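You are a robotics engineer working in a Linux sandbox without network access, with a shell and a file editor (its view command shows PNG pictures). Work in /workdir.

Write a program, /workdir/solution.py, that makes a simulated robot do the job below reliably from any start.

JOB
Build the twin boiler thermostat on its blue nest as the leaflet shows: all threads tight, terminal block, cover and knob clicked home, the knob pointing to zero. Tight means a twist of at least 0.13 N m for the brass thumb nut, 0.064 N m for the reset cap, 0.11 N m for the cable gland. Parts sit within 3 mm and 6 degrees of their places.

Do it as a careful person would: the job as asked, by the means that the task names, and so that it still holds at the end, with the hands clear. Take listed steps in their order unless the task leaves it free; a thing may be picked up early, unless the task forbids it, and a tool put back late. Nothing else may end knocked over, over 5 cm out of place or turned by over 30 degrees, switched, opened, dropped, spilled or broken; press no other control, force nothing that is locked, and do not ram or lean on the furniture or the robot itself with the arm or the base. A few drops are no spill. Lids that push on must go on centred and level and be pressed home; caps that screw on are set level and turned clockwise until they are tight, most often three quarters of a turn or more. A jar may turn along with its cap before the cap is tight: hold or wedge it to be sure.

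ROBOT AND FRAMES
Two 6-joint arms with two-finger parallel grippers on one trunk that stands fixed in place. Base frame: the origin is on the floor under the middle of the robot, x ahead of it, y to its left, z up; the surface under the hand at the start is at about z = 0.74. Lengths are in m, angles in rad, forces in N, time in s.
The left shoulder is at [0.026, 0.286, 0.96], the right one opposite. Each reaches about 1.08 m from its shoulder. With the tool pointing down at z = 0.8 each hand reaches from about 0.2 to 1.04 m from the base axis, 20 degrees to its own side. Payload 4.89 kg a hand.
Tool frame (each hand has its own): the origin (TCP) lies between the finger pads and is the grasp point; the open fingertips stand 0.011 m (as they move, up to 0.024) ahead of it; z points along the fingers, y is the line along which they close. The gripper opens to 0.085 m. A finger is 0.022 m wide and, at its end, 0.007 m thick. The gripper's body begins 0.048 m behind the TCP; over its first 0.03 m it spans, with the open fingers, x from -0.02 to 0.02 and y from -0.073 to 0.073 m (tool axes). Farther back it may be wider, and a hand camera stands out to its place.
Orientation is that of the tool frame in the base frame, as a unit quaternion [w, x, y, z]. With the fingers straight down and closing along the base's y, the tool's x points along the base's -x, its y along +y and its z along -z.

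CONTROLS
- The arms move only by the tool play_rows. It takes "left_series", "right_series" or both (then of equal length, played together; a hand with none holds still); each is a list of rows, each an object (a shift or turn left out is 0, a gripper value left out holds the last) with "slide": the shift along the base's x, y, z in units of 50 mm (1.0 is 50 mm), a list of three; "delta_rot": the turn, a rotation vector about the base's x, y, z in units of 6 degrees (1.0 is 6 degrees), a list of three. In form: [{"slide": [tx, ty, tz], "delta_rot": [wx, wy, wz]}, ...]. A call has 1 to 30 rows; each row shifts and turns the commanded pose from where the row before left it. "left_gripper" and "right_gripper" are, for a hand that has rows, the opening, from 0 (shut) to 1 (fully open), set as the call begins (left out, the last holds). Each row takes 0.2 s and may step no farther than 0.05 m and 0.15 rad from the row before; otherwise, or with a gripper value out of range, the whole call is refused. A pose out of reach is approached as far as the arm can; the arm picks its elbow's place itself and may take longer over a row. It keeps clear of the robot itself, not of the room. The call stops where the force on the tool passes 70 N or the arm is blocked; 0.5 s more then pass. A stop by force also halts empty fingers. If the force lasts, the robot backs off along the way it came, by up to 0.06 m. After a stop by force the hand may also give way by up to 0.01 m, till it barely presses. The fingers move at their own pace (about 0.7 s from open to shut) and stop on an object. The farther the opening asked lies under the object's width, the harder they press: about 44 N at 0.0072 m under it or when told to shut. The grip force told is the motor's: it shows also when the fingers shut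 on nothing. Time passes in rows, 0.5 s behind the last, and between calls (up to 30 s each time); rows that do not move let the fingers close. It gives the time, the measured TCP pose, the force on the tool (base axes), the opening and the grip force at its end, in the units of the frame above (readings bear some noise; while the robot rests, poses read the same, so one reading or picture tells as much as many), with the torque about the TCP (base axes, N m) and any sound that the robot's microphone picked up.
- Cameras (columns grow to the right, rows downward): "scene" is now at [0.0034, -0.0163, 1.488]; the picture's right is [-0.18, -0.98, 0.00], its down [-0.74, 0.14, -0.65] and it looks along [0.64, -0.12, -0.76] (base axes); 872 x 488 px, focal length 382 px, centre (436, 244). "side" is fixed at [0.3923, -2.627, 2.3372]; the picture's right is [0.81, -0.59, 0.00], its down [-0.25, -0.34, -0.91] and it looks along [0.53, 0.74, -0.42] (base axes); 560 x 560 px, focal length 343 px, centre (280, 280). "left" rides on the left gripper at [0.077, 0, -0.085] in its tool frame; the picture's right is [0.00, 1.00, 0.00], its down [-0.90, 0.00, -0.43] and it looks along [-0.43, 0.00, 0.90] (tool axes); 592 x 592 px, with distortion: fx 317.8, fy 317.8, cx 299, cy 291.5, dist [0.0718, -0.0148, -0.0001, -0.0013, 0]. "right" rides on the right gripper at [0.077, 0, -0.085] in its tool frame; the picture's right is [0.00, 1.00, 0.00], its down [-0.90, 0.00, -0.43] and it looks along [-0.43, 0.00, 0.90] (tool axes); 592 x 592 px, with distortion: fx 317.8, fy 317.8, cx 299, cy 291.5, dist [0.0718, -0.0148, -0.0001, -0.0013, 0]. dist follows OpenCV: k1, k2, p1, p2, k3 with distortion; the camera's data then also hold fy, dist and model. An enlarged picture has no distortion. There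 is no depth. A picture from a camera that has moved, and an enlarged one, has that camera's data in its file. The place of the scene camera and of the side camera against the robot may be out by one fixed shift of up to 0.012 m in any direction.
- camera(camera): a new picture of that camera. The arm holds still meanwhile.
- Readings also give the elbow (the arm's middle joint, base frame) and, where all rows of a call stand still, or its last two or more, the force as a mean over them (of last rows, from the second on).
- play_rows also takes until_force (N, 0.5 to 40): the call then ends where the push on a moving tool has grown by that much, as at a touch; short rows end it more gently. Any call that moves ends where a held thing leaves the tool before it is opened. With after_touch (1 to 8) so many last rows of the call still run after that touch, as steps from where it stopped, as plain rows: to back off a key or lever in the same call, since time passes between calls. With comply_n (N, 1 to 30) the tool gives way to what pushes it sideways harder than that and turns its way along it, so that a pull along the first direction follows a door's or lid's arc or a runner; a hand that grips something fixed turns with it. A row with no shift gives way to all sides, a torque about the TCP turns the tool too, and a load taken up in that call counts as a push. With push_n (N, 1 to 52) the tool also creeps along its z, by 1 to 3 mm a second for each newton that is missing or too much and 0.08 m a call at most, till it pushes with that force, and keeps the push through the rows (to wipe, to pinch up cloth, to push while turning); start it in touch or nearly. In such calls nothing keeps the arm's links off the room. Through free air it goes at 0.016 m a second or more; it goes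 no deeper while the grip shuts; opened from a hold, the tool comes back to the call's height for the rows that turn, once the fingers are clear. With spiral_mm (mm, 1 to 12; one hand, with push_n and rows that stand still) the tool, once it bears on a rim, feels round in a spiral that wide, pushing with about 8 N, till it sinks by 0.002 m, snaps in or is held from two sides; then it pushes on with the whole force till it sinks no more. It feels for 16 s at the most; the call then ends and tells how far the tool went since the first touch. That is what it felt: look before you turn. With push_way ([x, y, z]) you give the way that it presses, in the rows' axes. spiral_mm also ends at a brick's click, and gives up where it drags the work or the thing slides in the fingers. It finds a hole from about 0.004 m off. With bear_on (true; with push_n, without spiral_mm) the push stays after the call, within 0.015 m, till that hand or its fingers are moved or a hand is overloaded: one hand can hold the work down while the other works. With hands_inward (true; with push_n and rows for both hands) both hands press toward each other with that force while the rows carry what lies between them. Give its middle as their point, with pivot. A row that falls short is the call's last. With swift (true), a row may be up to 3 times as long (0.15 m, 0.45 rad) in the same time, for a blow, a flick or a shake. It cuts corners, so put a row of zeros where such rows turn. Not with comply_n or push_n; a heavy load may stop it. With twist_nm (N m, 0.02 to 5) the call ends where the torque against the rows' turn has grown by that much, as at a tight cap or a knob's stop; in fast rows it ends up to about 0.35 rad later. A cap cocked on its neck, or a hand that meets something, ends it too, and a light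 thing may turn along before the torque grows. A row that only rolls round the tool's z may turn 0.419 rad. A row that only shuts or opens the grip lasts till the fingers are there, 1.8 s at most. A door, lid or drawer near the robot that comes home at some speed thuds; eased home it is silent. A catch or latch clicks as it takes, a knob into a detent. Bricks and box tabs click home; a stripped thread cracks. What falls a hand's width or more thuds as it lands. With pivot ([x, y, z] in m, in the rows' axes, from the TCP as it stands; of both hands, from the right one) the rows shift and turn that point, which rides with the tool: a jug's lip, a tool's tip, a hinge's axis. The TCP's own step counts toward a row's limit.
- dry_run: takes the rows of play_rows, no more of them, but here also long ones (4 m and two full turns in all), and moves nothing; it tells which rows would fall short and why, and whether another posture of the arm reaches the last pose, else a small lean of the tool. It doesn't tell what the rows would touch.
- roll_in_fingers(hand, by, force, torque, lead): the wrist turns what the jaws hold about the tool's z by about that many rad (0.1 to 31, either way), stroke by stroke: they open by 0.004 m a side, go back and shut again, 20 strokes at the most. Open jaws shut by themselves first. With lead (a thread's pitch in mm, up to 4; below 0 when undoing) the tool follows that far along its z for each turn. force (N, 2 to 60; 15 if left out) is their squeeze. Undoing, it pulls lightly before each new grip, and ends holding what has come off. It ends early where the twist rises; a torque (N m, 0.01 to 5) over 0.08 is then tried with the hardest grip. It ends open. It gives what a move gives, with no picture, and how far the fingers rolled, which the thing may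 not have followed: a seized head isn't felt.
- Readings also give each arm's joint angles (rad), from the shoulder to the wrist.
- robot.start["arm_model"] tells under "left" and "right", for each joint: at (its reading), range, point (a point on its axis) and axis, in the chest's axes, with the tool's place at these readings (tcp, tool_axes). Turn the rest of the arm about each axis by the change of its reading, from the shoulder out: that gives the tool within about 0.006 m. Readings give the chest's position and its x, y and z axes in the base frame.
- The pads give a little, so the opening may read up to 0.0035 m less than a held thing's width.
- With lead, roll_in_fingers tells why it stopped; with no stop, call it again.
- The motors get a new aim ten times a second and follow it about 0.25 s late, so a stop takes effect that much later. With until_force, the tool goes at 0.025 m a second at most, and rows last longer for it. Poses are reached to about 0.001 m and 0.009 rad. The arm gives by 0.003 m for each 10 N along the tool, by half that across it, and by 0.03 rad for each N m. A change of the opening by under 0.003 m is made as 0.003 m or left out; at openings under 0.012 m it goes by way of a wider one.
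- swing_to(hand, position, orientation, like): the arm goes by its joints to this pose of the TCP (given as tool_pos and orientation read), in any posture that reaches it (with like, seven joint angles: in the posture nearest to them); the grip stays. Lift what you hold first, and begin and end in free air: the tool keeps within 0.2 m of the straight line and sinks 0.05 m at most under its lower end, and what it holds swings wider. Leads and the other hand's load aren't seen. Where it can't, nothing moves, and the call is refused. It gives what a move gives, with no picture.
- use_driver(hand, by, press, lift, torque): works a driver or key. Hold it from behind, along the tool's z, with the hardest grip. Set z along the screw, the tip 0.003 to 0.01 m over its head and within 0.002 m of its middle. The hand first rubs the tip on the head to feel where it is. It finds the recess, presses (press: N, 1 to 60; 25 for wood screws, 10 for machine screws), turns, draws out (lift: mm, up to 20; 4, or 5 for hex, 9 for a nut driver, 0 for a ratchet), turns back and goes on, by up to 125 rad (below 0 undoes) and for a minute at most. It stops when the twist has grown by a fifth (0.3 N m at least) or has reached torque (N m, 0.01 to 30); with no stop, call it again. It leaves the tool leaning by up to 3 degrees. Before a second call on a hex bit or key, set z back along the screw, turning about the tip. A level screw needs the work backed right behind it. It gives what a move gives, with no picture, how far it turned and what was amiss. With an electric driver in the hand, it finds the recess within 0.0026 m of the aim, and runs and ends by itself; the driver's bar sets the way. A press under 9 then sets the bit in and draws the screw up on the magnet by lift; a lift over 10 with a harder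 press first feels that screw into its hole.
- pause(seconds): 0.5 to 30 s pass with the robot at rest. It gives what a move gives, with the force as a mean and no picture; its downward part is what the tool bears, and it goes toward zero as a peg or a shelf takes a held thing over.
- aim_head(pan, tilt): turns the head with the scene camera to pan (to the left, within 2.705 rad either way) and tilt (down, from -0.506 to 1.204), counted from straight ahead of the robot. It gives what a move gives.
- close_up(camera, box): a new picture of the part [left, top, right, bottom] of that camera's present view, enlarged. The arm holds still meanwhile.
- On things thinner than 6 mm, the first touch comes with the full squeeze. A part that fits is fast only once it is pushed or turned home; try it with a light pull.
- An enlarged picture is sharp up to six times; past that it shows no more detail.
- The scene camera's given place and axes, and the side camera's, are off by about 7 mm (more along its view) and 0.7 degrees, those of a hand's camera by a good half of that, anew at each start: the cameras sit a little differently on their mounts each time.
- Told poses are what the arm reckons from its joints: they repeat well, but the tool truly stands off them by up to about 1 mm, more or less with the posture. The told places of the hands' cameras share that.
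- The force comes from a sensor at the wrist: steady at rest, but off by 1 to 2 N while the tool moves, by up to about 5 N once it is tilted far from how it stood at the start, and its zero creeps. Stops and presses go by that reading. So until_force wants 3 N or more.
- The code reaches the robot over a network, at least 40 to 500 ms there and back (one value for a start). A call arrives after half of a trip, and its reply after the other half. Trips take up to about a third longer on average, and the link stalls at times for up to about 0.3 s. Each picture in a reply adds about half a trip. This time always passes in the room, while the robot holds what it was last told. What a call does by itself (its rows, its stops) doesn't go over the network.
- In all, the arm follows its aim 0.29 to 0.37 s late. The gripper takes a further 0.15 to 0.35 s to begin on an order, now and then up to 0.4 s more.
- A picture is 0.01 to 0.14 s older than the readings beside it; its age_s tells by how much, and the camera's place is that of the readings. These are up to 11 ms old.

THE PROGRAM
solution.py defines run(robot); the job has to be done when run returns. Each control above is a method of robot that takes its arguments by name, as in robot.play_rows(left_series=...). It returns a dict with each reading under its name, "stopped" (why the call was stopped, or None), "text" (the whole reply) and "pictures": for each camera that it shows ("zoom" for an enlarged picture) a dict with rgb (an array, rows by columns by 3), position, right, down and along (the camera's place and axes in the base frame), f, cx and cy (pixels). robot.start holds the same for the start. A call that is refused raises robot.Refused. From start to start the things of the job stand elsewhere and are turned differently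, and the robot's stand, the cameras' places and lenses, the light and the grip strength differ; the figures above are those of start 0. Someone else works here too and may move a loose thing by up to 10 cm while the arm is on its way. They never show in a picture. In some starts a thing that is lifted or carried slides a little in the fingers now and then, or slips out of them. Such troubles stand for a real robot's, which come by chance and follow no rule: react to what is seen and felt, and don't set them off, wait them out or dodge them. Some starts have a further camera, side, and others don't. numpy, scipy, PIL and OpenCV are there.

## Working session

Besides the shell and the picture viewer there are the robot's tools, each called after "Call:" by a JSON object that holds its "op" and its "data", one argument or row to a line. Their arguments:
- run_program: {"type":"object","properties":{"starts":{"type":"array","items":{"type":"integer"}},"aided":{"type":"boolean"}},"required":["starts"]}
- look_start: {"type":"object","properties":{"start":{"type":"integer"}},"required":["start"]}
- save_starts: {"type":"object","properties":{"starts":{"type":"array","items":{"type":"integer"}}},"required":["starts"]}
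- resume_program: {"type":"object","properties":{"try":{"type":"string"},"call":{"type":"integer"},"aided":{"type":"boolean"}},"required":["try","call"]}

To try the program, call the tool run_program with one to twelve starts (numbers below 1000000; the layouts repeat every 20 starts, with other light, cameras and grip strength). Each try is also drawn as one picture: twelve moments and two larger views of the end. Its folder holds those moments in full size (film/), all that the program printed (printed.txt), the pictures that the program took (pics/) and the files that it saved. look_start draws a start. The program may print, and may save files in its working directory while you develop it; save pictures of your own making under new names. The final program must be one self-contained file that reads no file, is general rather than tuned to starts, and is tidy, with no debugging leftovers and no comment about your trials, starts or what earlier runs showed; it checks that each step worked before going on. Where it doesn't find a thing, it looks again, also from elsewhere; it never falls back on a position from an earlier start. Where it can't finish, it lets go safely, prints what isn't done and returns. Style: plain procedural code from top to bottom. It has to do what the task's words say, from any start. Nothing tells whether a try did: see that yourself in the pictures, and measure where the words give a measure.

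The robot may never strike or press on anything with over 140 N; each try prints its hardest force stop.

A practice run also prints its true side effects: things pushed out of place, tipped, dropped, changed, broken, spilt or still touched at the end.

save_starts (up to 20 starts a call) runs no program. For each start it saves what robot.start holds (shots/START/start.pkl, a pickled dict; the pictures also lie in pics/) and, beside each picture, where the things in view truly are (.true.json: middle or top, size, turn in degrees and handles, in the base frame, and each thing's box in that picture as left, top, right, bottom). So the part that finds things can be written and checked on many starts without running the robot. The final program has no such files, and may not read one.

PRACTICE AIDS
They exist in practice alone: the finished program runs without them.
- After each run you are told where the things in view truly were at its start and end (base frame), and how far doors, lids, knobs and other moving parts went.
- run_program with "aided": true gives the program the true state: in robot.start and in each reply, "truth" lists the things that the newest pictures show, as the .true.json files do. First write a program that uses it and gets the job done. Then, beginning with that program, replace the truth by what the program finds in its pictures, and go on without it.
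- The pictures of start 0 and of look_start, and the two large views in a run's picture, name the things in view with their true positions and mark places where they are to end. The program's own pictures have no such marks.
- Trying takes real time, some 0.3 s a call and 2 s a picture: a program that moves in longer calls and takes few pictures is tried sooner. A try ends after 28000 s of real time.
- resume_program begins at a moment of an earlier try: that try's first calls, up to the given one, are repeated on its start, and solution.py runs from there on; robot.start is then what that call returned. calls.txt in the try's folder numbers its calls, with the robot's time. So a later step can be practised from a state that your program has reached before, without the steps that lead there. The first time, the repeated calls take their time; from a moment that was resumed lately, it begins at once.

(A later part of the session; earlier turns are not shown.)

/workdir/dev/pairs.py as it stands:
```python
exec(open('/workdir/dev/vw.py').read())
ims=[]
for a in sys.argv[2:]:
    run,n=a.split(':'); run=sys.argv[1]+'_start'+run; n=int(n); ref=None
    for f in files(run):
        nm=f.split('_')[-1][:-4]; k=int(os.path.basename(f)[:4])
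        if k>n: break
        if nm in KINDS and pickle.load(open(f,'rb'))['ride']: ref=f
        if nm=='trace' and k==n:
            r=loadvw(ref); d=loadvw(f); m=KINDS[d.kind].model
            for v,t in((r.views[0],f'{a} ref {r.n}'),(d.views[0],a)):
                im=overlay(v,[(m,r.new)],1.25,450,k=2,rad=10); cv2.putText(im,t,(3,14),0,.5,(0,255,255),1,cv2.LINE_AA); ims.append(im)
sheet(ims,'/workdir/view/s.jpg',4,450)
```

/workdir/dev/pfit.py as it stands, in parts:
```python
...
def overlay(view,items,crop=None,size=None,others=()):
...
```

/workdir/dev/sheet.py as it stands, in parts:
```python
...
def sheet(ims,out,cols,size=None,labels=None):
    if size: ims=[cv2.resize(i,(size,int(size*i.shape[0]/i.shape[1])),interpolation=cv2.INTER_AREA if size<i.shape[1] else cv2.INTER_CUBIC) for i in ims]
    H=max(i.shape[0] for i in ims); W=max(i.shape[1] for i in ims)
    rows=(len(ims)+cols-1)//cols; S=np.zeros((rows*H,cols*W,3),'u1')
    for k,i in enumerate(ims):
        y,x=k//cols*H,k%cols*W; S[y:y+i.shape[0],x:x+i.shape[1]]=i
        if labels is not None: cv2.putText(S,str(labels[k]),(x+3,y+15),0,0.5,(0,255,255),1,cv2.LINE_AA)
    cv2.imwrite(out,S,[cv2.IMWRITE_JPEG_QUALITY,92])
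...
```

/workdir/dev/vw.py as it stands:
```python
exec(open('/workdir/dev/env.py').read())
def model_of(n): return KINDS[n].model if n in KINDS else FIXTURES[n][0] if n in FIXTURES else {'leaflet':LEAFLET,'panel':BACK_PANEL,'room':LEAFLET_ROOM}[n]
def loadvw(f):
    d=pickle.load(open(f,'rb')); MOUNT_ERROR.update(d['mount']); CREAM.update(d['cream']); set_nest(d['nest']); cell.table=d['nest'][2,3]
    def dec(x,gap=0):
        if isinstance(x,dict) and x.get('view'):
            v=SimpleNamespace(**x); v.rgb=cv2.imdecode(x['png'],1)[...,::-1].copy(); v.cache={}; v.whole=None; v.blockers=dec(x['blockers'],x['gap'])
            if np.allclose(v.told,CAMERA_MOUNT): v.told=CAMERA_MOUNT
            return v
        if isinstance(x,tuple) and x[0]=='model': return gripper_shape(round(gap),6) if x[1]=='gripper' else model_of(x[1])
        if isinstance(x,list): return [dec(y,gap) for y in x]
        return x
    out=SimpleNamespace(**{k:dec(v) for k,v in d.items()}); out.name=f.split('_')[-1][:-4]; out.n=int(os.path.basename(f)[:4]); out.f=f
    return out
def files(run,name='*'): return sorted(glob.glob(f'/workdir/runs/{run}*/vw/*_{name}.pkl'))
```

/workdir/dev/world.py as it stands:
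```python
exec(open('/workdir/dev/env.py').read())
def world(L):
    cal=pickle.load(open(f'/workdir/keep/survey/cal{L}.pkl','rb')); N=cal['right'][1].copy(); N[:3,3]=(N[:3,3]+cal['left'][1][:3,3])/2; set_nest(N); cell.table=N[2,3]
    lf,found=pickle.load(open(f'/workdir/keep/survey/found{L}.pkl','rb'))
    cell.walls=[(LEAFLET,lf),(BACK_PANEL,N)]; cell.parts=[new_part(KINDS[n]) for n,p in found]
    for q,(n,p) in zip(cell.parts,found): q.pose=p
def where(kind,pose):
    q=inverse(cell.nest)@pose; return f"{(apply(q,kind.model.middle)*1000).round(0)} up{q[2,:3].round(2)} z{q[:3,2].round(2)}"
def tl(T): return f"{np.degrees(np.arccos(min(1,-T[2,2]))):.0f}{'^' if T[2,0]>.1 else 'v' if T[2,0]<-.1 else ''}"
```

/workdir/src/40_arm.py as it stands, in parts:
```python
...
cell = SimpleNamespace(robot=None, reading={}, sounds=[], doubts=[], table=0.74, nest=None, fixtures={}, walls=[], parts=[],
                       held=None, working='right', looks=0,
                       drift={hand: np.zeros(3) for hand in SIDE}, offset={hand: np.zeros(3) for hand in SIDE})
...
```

View /workdir/view/s.jpg

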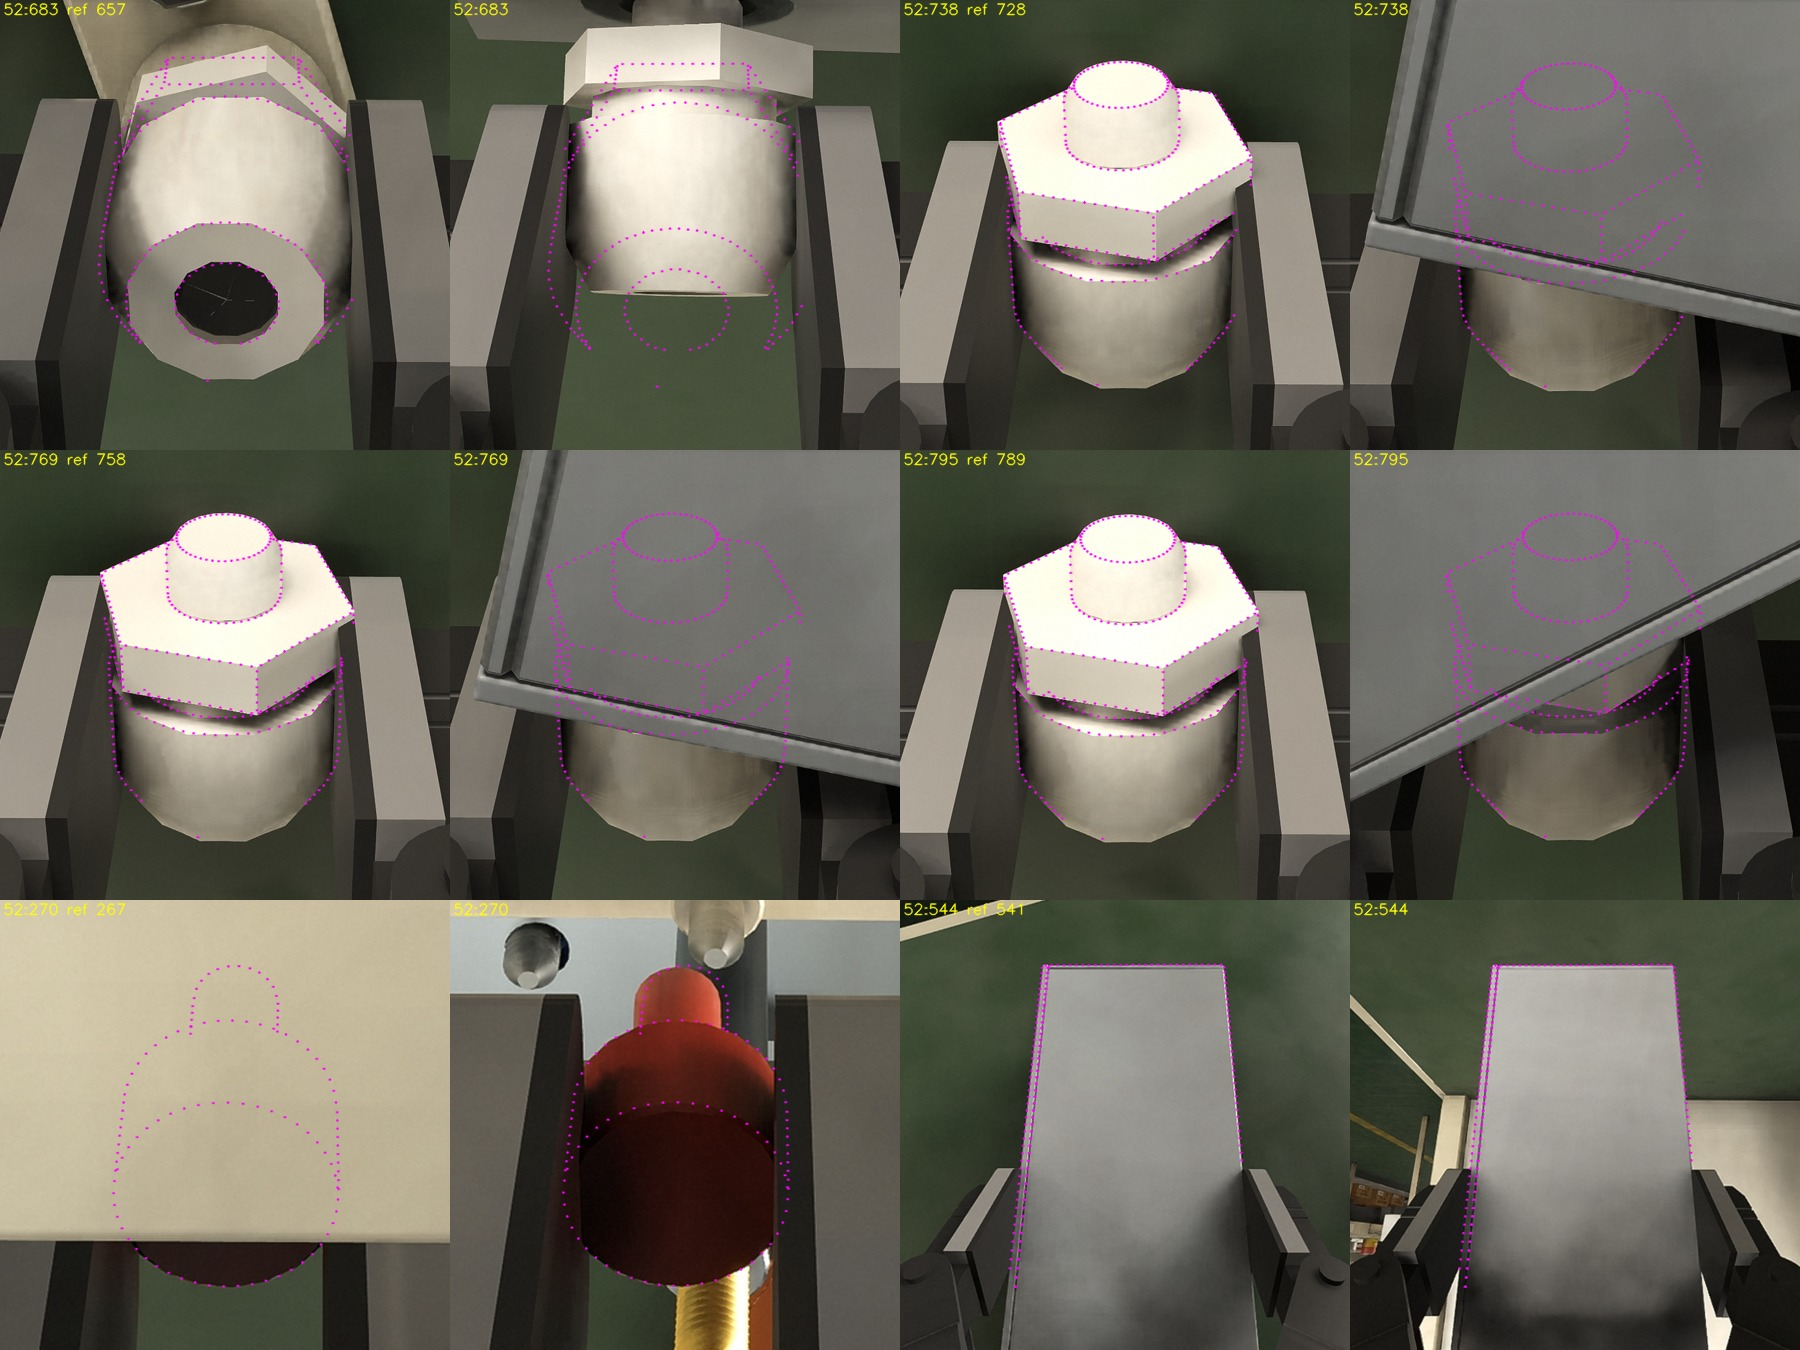

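```bash
cd /workdir; export OMP_NUM_THREADS=1 OPENBLAS_NUM_THREADS=1
ls runs/014_start54/vw/*noplan* runs/014_start50/vw/*noplan*; grep -A12 "NO PLAN" runs/014_start54/printed.txt | cut -c1-150 | head -50; python3 dev/noplan.py $(ls runs/014_start54/vw/*noplan* | head -1) $(ls runs/014_start50/vw/*noplan* | head -1) 2>&1 | uniq -c | head -40
```

```text
runs/014_start50/vw/0097_0037_noplan.pkl
runs/014_start50/vw/0118_0046_noplan.pkl
runs/014_start50/vw/0137_0053_noplan.pkl
runs/014_start50/vw/0159_0062_noplan.pkl
runs/014_start54/vw/0386_0139_noplan.pkl
runs/014_start54/vw/0394_0141_noplan.pkl
runs/014_start54/vw/0400_0143_noplan.pkl
runs/014_start54/vw/0409_0145_noplan.pkl
  [386 t688 r849] NO PLAN blade [-262.   42.    4.] up[-0.  0.  1.] 0s
    [386 t688 r849] LOOK FOR blade [-262.   42.    4.] 
      search blade 1s e0.58 c0.86 [-262.   43.    5.] up[-0.01  0.04  1.  ]
      search blade anyhow 2s e0.63 c0.85 [-262.   42.    5.] up[-0.   -0.03 -1.  ]
    [394 t707 r873] -> [-262.   43.    5.] up[-0.01  0.04  1.  ]
  [394 t707 r873] NO PLAN blade [-262.   43.    5.] up[-0.01  0.04  1.  ] 0s
    [394 t707 r873] LOOK FOR blade [-262.   43.    5.] 
      search blade 1s e0.55 c0.85 [-262.   42.    4.] up[-0.01  0.    1.  ]
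      search blade anyhow 1s e0.55 c0.84 [-262.   42.    4.] up[-0.01  0.01  1.  ]
    [400 t727 r896] -> [-262.   42.    4.] up[-0.01  0.    1.  ]
  [400 t727 r896] NO PLAN blade [-262.   42.    4.] up[-0.01  0.    1.  ] 0s
    [400 t727 r896] LOOK FOR blade [-262.   42.    4.] 
      search blade 1s e0.59 c0.84 [-262.   42.    5.] up[ 0.01 -0.01  1.  ]
      search blade anyhow 2s e0.59 c0.84 [-262.   42.    5.] up[ 0.01 -0.01  1.  ]
    [409 t752 r927] -> [-262.   42.    5.] up[ 0.01 -0.01  1.  ]
  [409 t752 r927] NO PLAN blade [-262.   42.    5.] up[ 0.01 -0.01  1.  ] 0s
Not done: blade, spring, spring, terminal, bridge, nut, nut, cover, gland, cap, bezel, knob
[410 t760 r934] end rss 338
      1 runs/014_start54/vw/0386_0139_noplan.pkl blade [-262.   42.    4.] up[-0.  0.  1.] z[ 0. -0.  1.] None
      1   source ok [0 0] leans []
      1     free without rack
      1   seat ok [354 354] [array([ 0.,  7., 15.]), array([ 0.,  7., 15.])] common [0 0]
      1     None [442   0] [array([ 0.,  7., 15., 30., 45.]), array([], dtype=float64)] common [0 0] with seat [232   0]
      1     None [556   0] [array([ 0.,  7., 15., 30., 45., 60.]), array([], dtype=float64)] common [0 0] with seat [232   0]
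      1     None [332   0] [array([ 0.,  7., 15., 30., 45.]), array([], dtype=float64)] common [0 0] with seat [134   0]
      1   plan None
      1 runs/014_start50/vw/0097_0037_noplan.pkl chassis [-99. 170.  33.] up[-0. -0.  1.] z[-0.  0.  1.] None
      1   source ok [229  89] leans [  0.   7.  15.  30. 180.]
      1   seat ok [130 130] [array([ 0.,  7., 15.]), array([ 0.,  7., 15.])] common [102  72]
      1     None [278  90] [array([  0.,   7.,  15.,  30., 180.]), array([ 0.,  7., 15., 30.])] common [221  77] with seat [130  72]
      1     None [330 294] [array([  0.,   7.,  15.,  30., 180.]), array([  7.,  15.,  30., 180.])] common [138  12] with seat [130  58]
      1     None [269   0] [array([  0.,   7.,  15.,  30., 180.]), array([], dtype=float64)] common [143   0] with seat [130   0]
      2     no way None slack 0 part: ['wall'] hand: []
      1     no way None slack 7v part: ['wall'] hand: []
      2     no way None slack 7^ part: ['wall'] hand: []
      1     no way None slack 7v part: ['wall'] hand: []
      1     no way None slack 15v part: ['wall'] hand: []
      1     no way None slack 15^ part: ['wall'] hand: []
      1     no way None slack 30^ part: ['wall'] hand: []
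      1     no way None slack 7v part: ['wall'] hand: []
      1     no way None slack 15v part: ['wall'] hand: []
      1     no way None slack 7^ part: ['wall'] hand: []
      1     no way None slack 15^ part: ['wall'] hand: []
      1     no way None slack 30v part: ['wall'] hand: []
      1     no way None slack 30^ part: ['wall'] hand: []
      1     no way None slack 30v part: ['wall'] hand: []
      1     no way None slack 45v part: ['wall'] hand: []
      1     no way None slack 45^ part: ['wall'] hand: []
      1     no way None slack 30^ part: ['wall'] hand: []
      1   plan None
```

```bash
cd /workdir; export OMP_NUM_THREADS=1 OPENBLAS_NUM_THREADS=1; cat > /tmp/c.py <<'E'
exec(open('/workdir/dev/vw.py').read())
d=loadvw(files('014_start40','stock')[0]); ims=[]
for v in d.views:
    if v.camera=='left' and len(ims)<6: ims.append(overlay(v,list(cell.fixtures.values()),None,600,k=1,rad=7))
sheet(ims,'/workdir/view/s.jpg',3,600)
E
python3 /tmp/c.py
```

```text
(no output)
```

View /workdir/view/s.jpg

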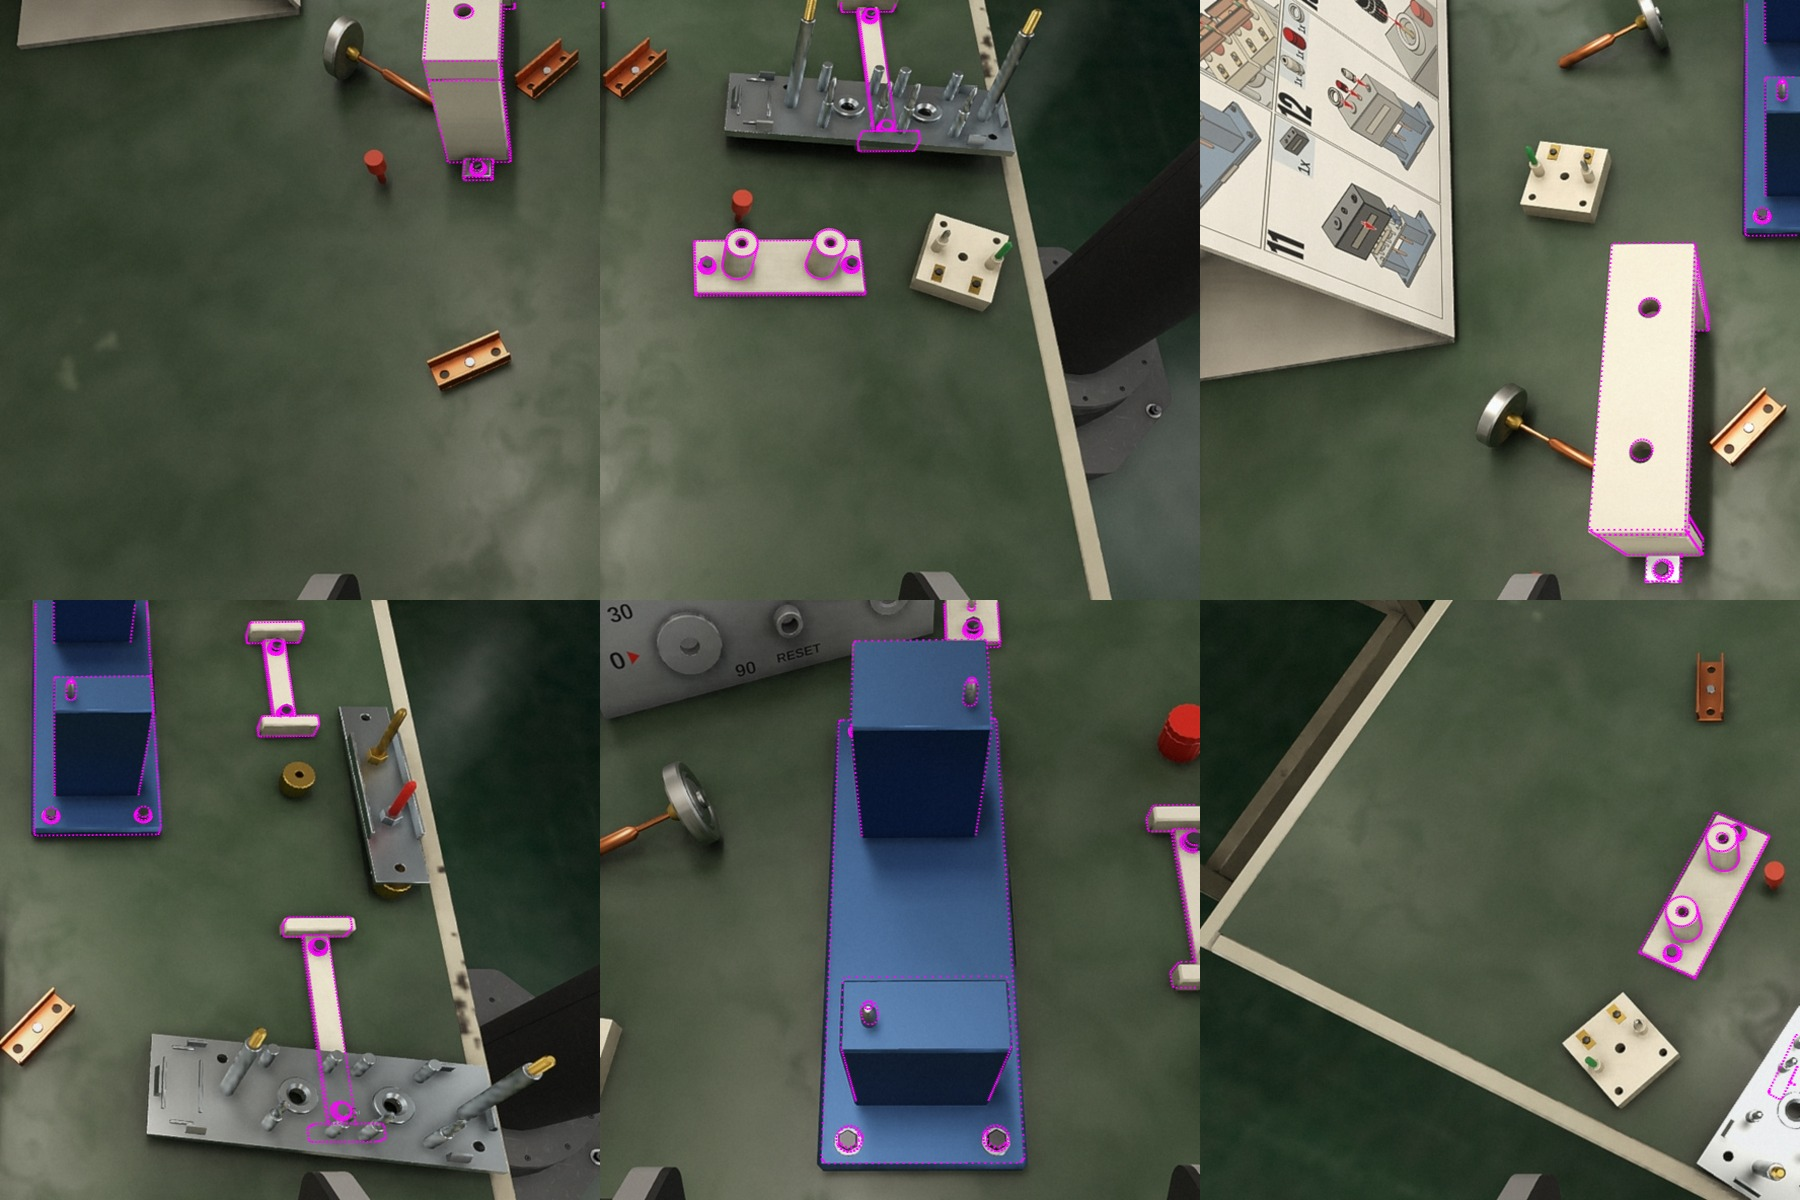

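```bash
cd /workdir; wc -l src/*.py dev/*.py
```

```text
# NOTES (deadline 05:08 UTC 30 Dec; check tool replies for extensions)
Leaflet steps: 1 nest, 2 chassis, 3 2x bulb sensor, 4 2x deck, 5 2x push pin, 6 2x blade, 7 2x spring, 8 terminal block, 9 bridge,
10 2x thumb nut, 11 cover, 12 gland+reset cap+bezel, 13 knob.
Cream holders (bolted, empty, fixed relative to nest): sensor rack, chassis rest, bridge rest, pin holder, spring holder, gland holder.
Parts scattered; cover on its side, sensors lie (tilt 77), gland lies; chassis/bridge often tilted on things; parts may be under rack / between towers. Layout 12: bench turned ~40 deg.
shots/N: start pickles+truth (truth list capped at 16 things in view; 1 mm / 1 deg rounding). dev/topview.py -> view/top*.jpg
Machine: 2 cores, 3 GB, no compiler, no torch.
## Leaflet orientation (seen from robot, nest label at front): narrow tower left(+y), wide tower right. Chassis terminal end over wide tower, deck pins at back row.
Decks: brass contacts to front, green post at right (both). Terminal: side holes face right/outward. Bridge: brass spindle left, red pin right.
Cover: label front, bezel boss left, reset middle, gland right. Knob pointer -> left (to the '0').
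Program runs on this machine (cwd runs/NNN_startS), may import /workdir/dev while developing. close_up ~1 s real. dev/sheet.py RUN cols size ids -> view/s.jpg
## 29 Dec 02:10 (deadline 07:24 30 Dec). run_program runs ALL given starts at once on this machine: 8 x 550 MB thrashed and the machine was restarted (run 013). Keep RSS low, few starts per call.
dev/mockall.sh P seed layouts (kinematic mock), dev/noplan.py (why no plan), dev/world.py. Harness rewritten (wrap()), dev/build.sh none = full dev build, dev/surv.py = survey only.
## 29 Dec 02:30: bezel colour ignored; dev/stock.py DUMP redoes take_stock -> keep/survey/stateL.pkl (10,11,13,14,17,18,19 all 20 parts found); mock ok on all. Next: real runs (build none), starts 40+
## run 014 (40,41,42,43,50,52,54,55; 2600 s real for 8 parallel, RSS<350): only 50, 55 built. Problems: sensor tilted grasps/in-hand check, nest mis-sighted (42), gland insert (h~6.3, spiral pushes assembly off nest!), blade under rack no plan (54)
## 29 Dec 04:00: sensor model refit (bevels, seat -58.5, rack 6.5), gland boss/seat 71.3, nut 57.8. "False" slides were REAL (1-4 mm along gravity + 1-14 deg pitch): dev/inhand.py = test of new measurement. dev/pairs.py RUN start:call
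   218 src/10_geometry.py
    85 src/20_models.py
    82 src/25_kinds.py
   165 src/30_edges.py
   291 src/40_arm.py
   324 src/50_find.py
    86 src/55_bench.py
   270 src/60_plan.py
   179 src/65_look.py
   355 src/70_handle.py
    78 src/80_job.py
    37 dev/ba.py
     8 dev/cal.py
    10 dev/data.py
    25 dev/detect.py
    38 dev/env.py
    40 dev/exp1.py
   187 dev/harness.py
    69 dev/inhand.py
    82 dev/lib0.py
    18 dev/m1.py
    21 dev/m2.py
    79 dev/m3.py
     8 dev/m4.py
    19 dev/m5.py
    21 dev/main1.py
    82 dev/mock.py
     0 dev/none.py
    27 dev/noplan.py
    25 dev/ortho.py
     8 dev/ov.py
    13 dev/pairs.py
    79 dev/pfit.py
    54 dev/pfit2.py
    26 dev/plan_test.py
    17 dev/sheet.py
    20 dev/stock.py
     7 dev/sub.py
    11 dev/surv.py
    18 dev/topview.py
    15 dev/vw.py
    17 dev/why.py
     9 dev/world.py
  3223 total
```

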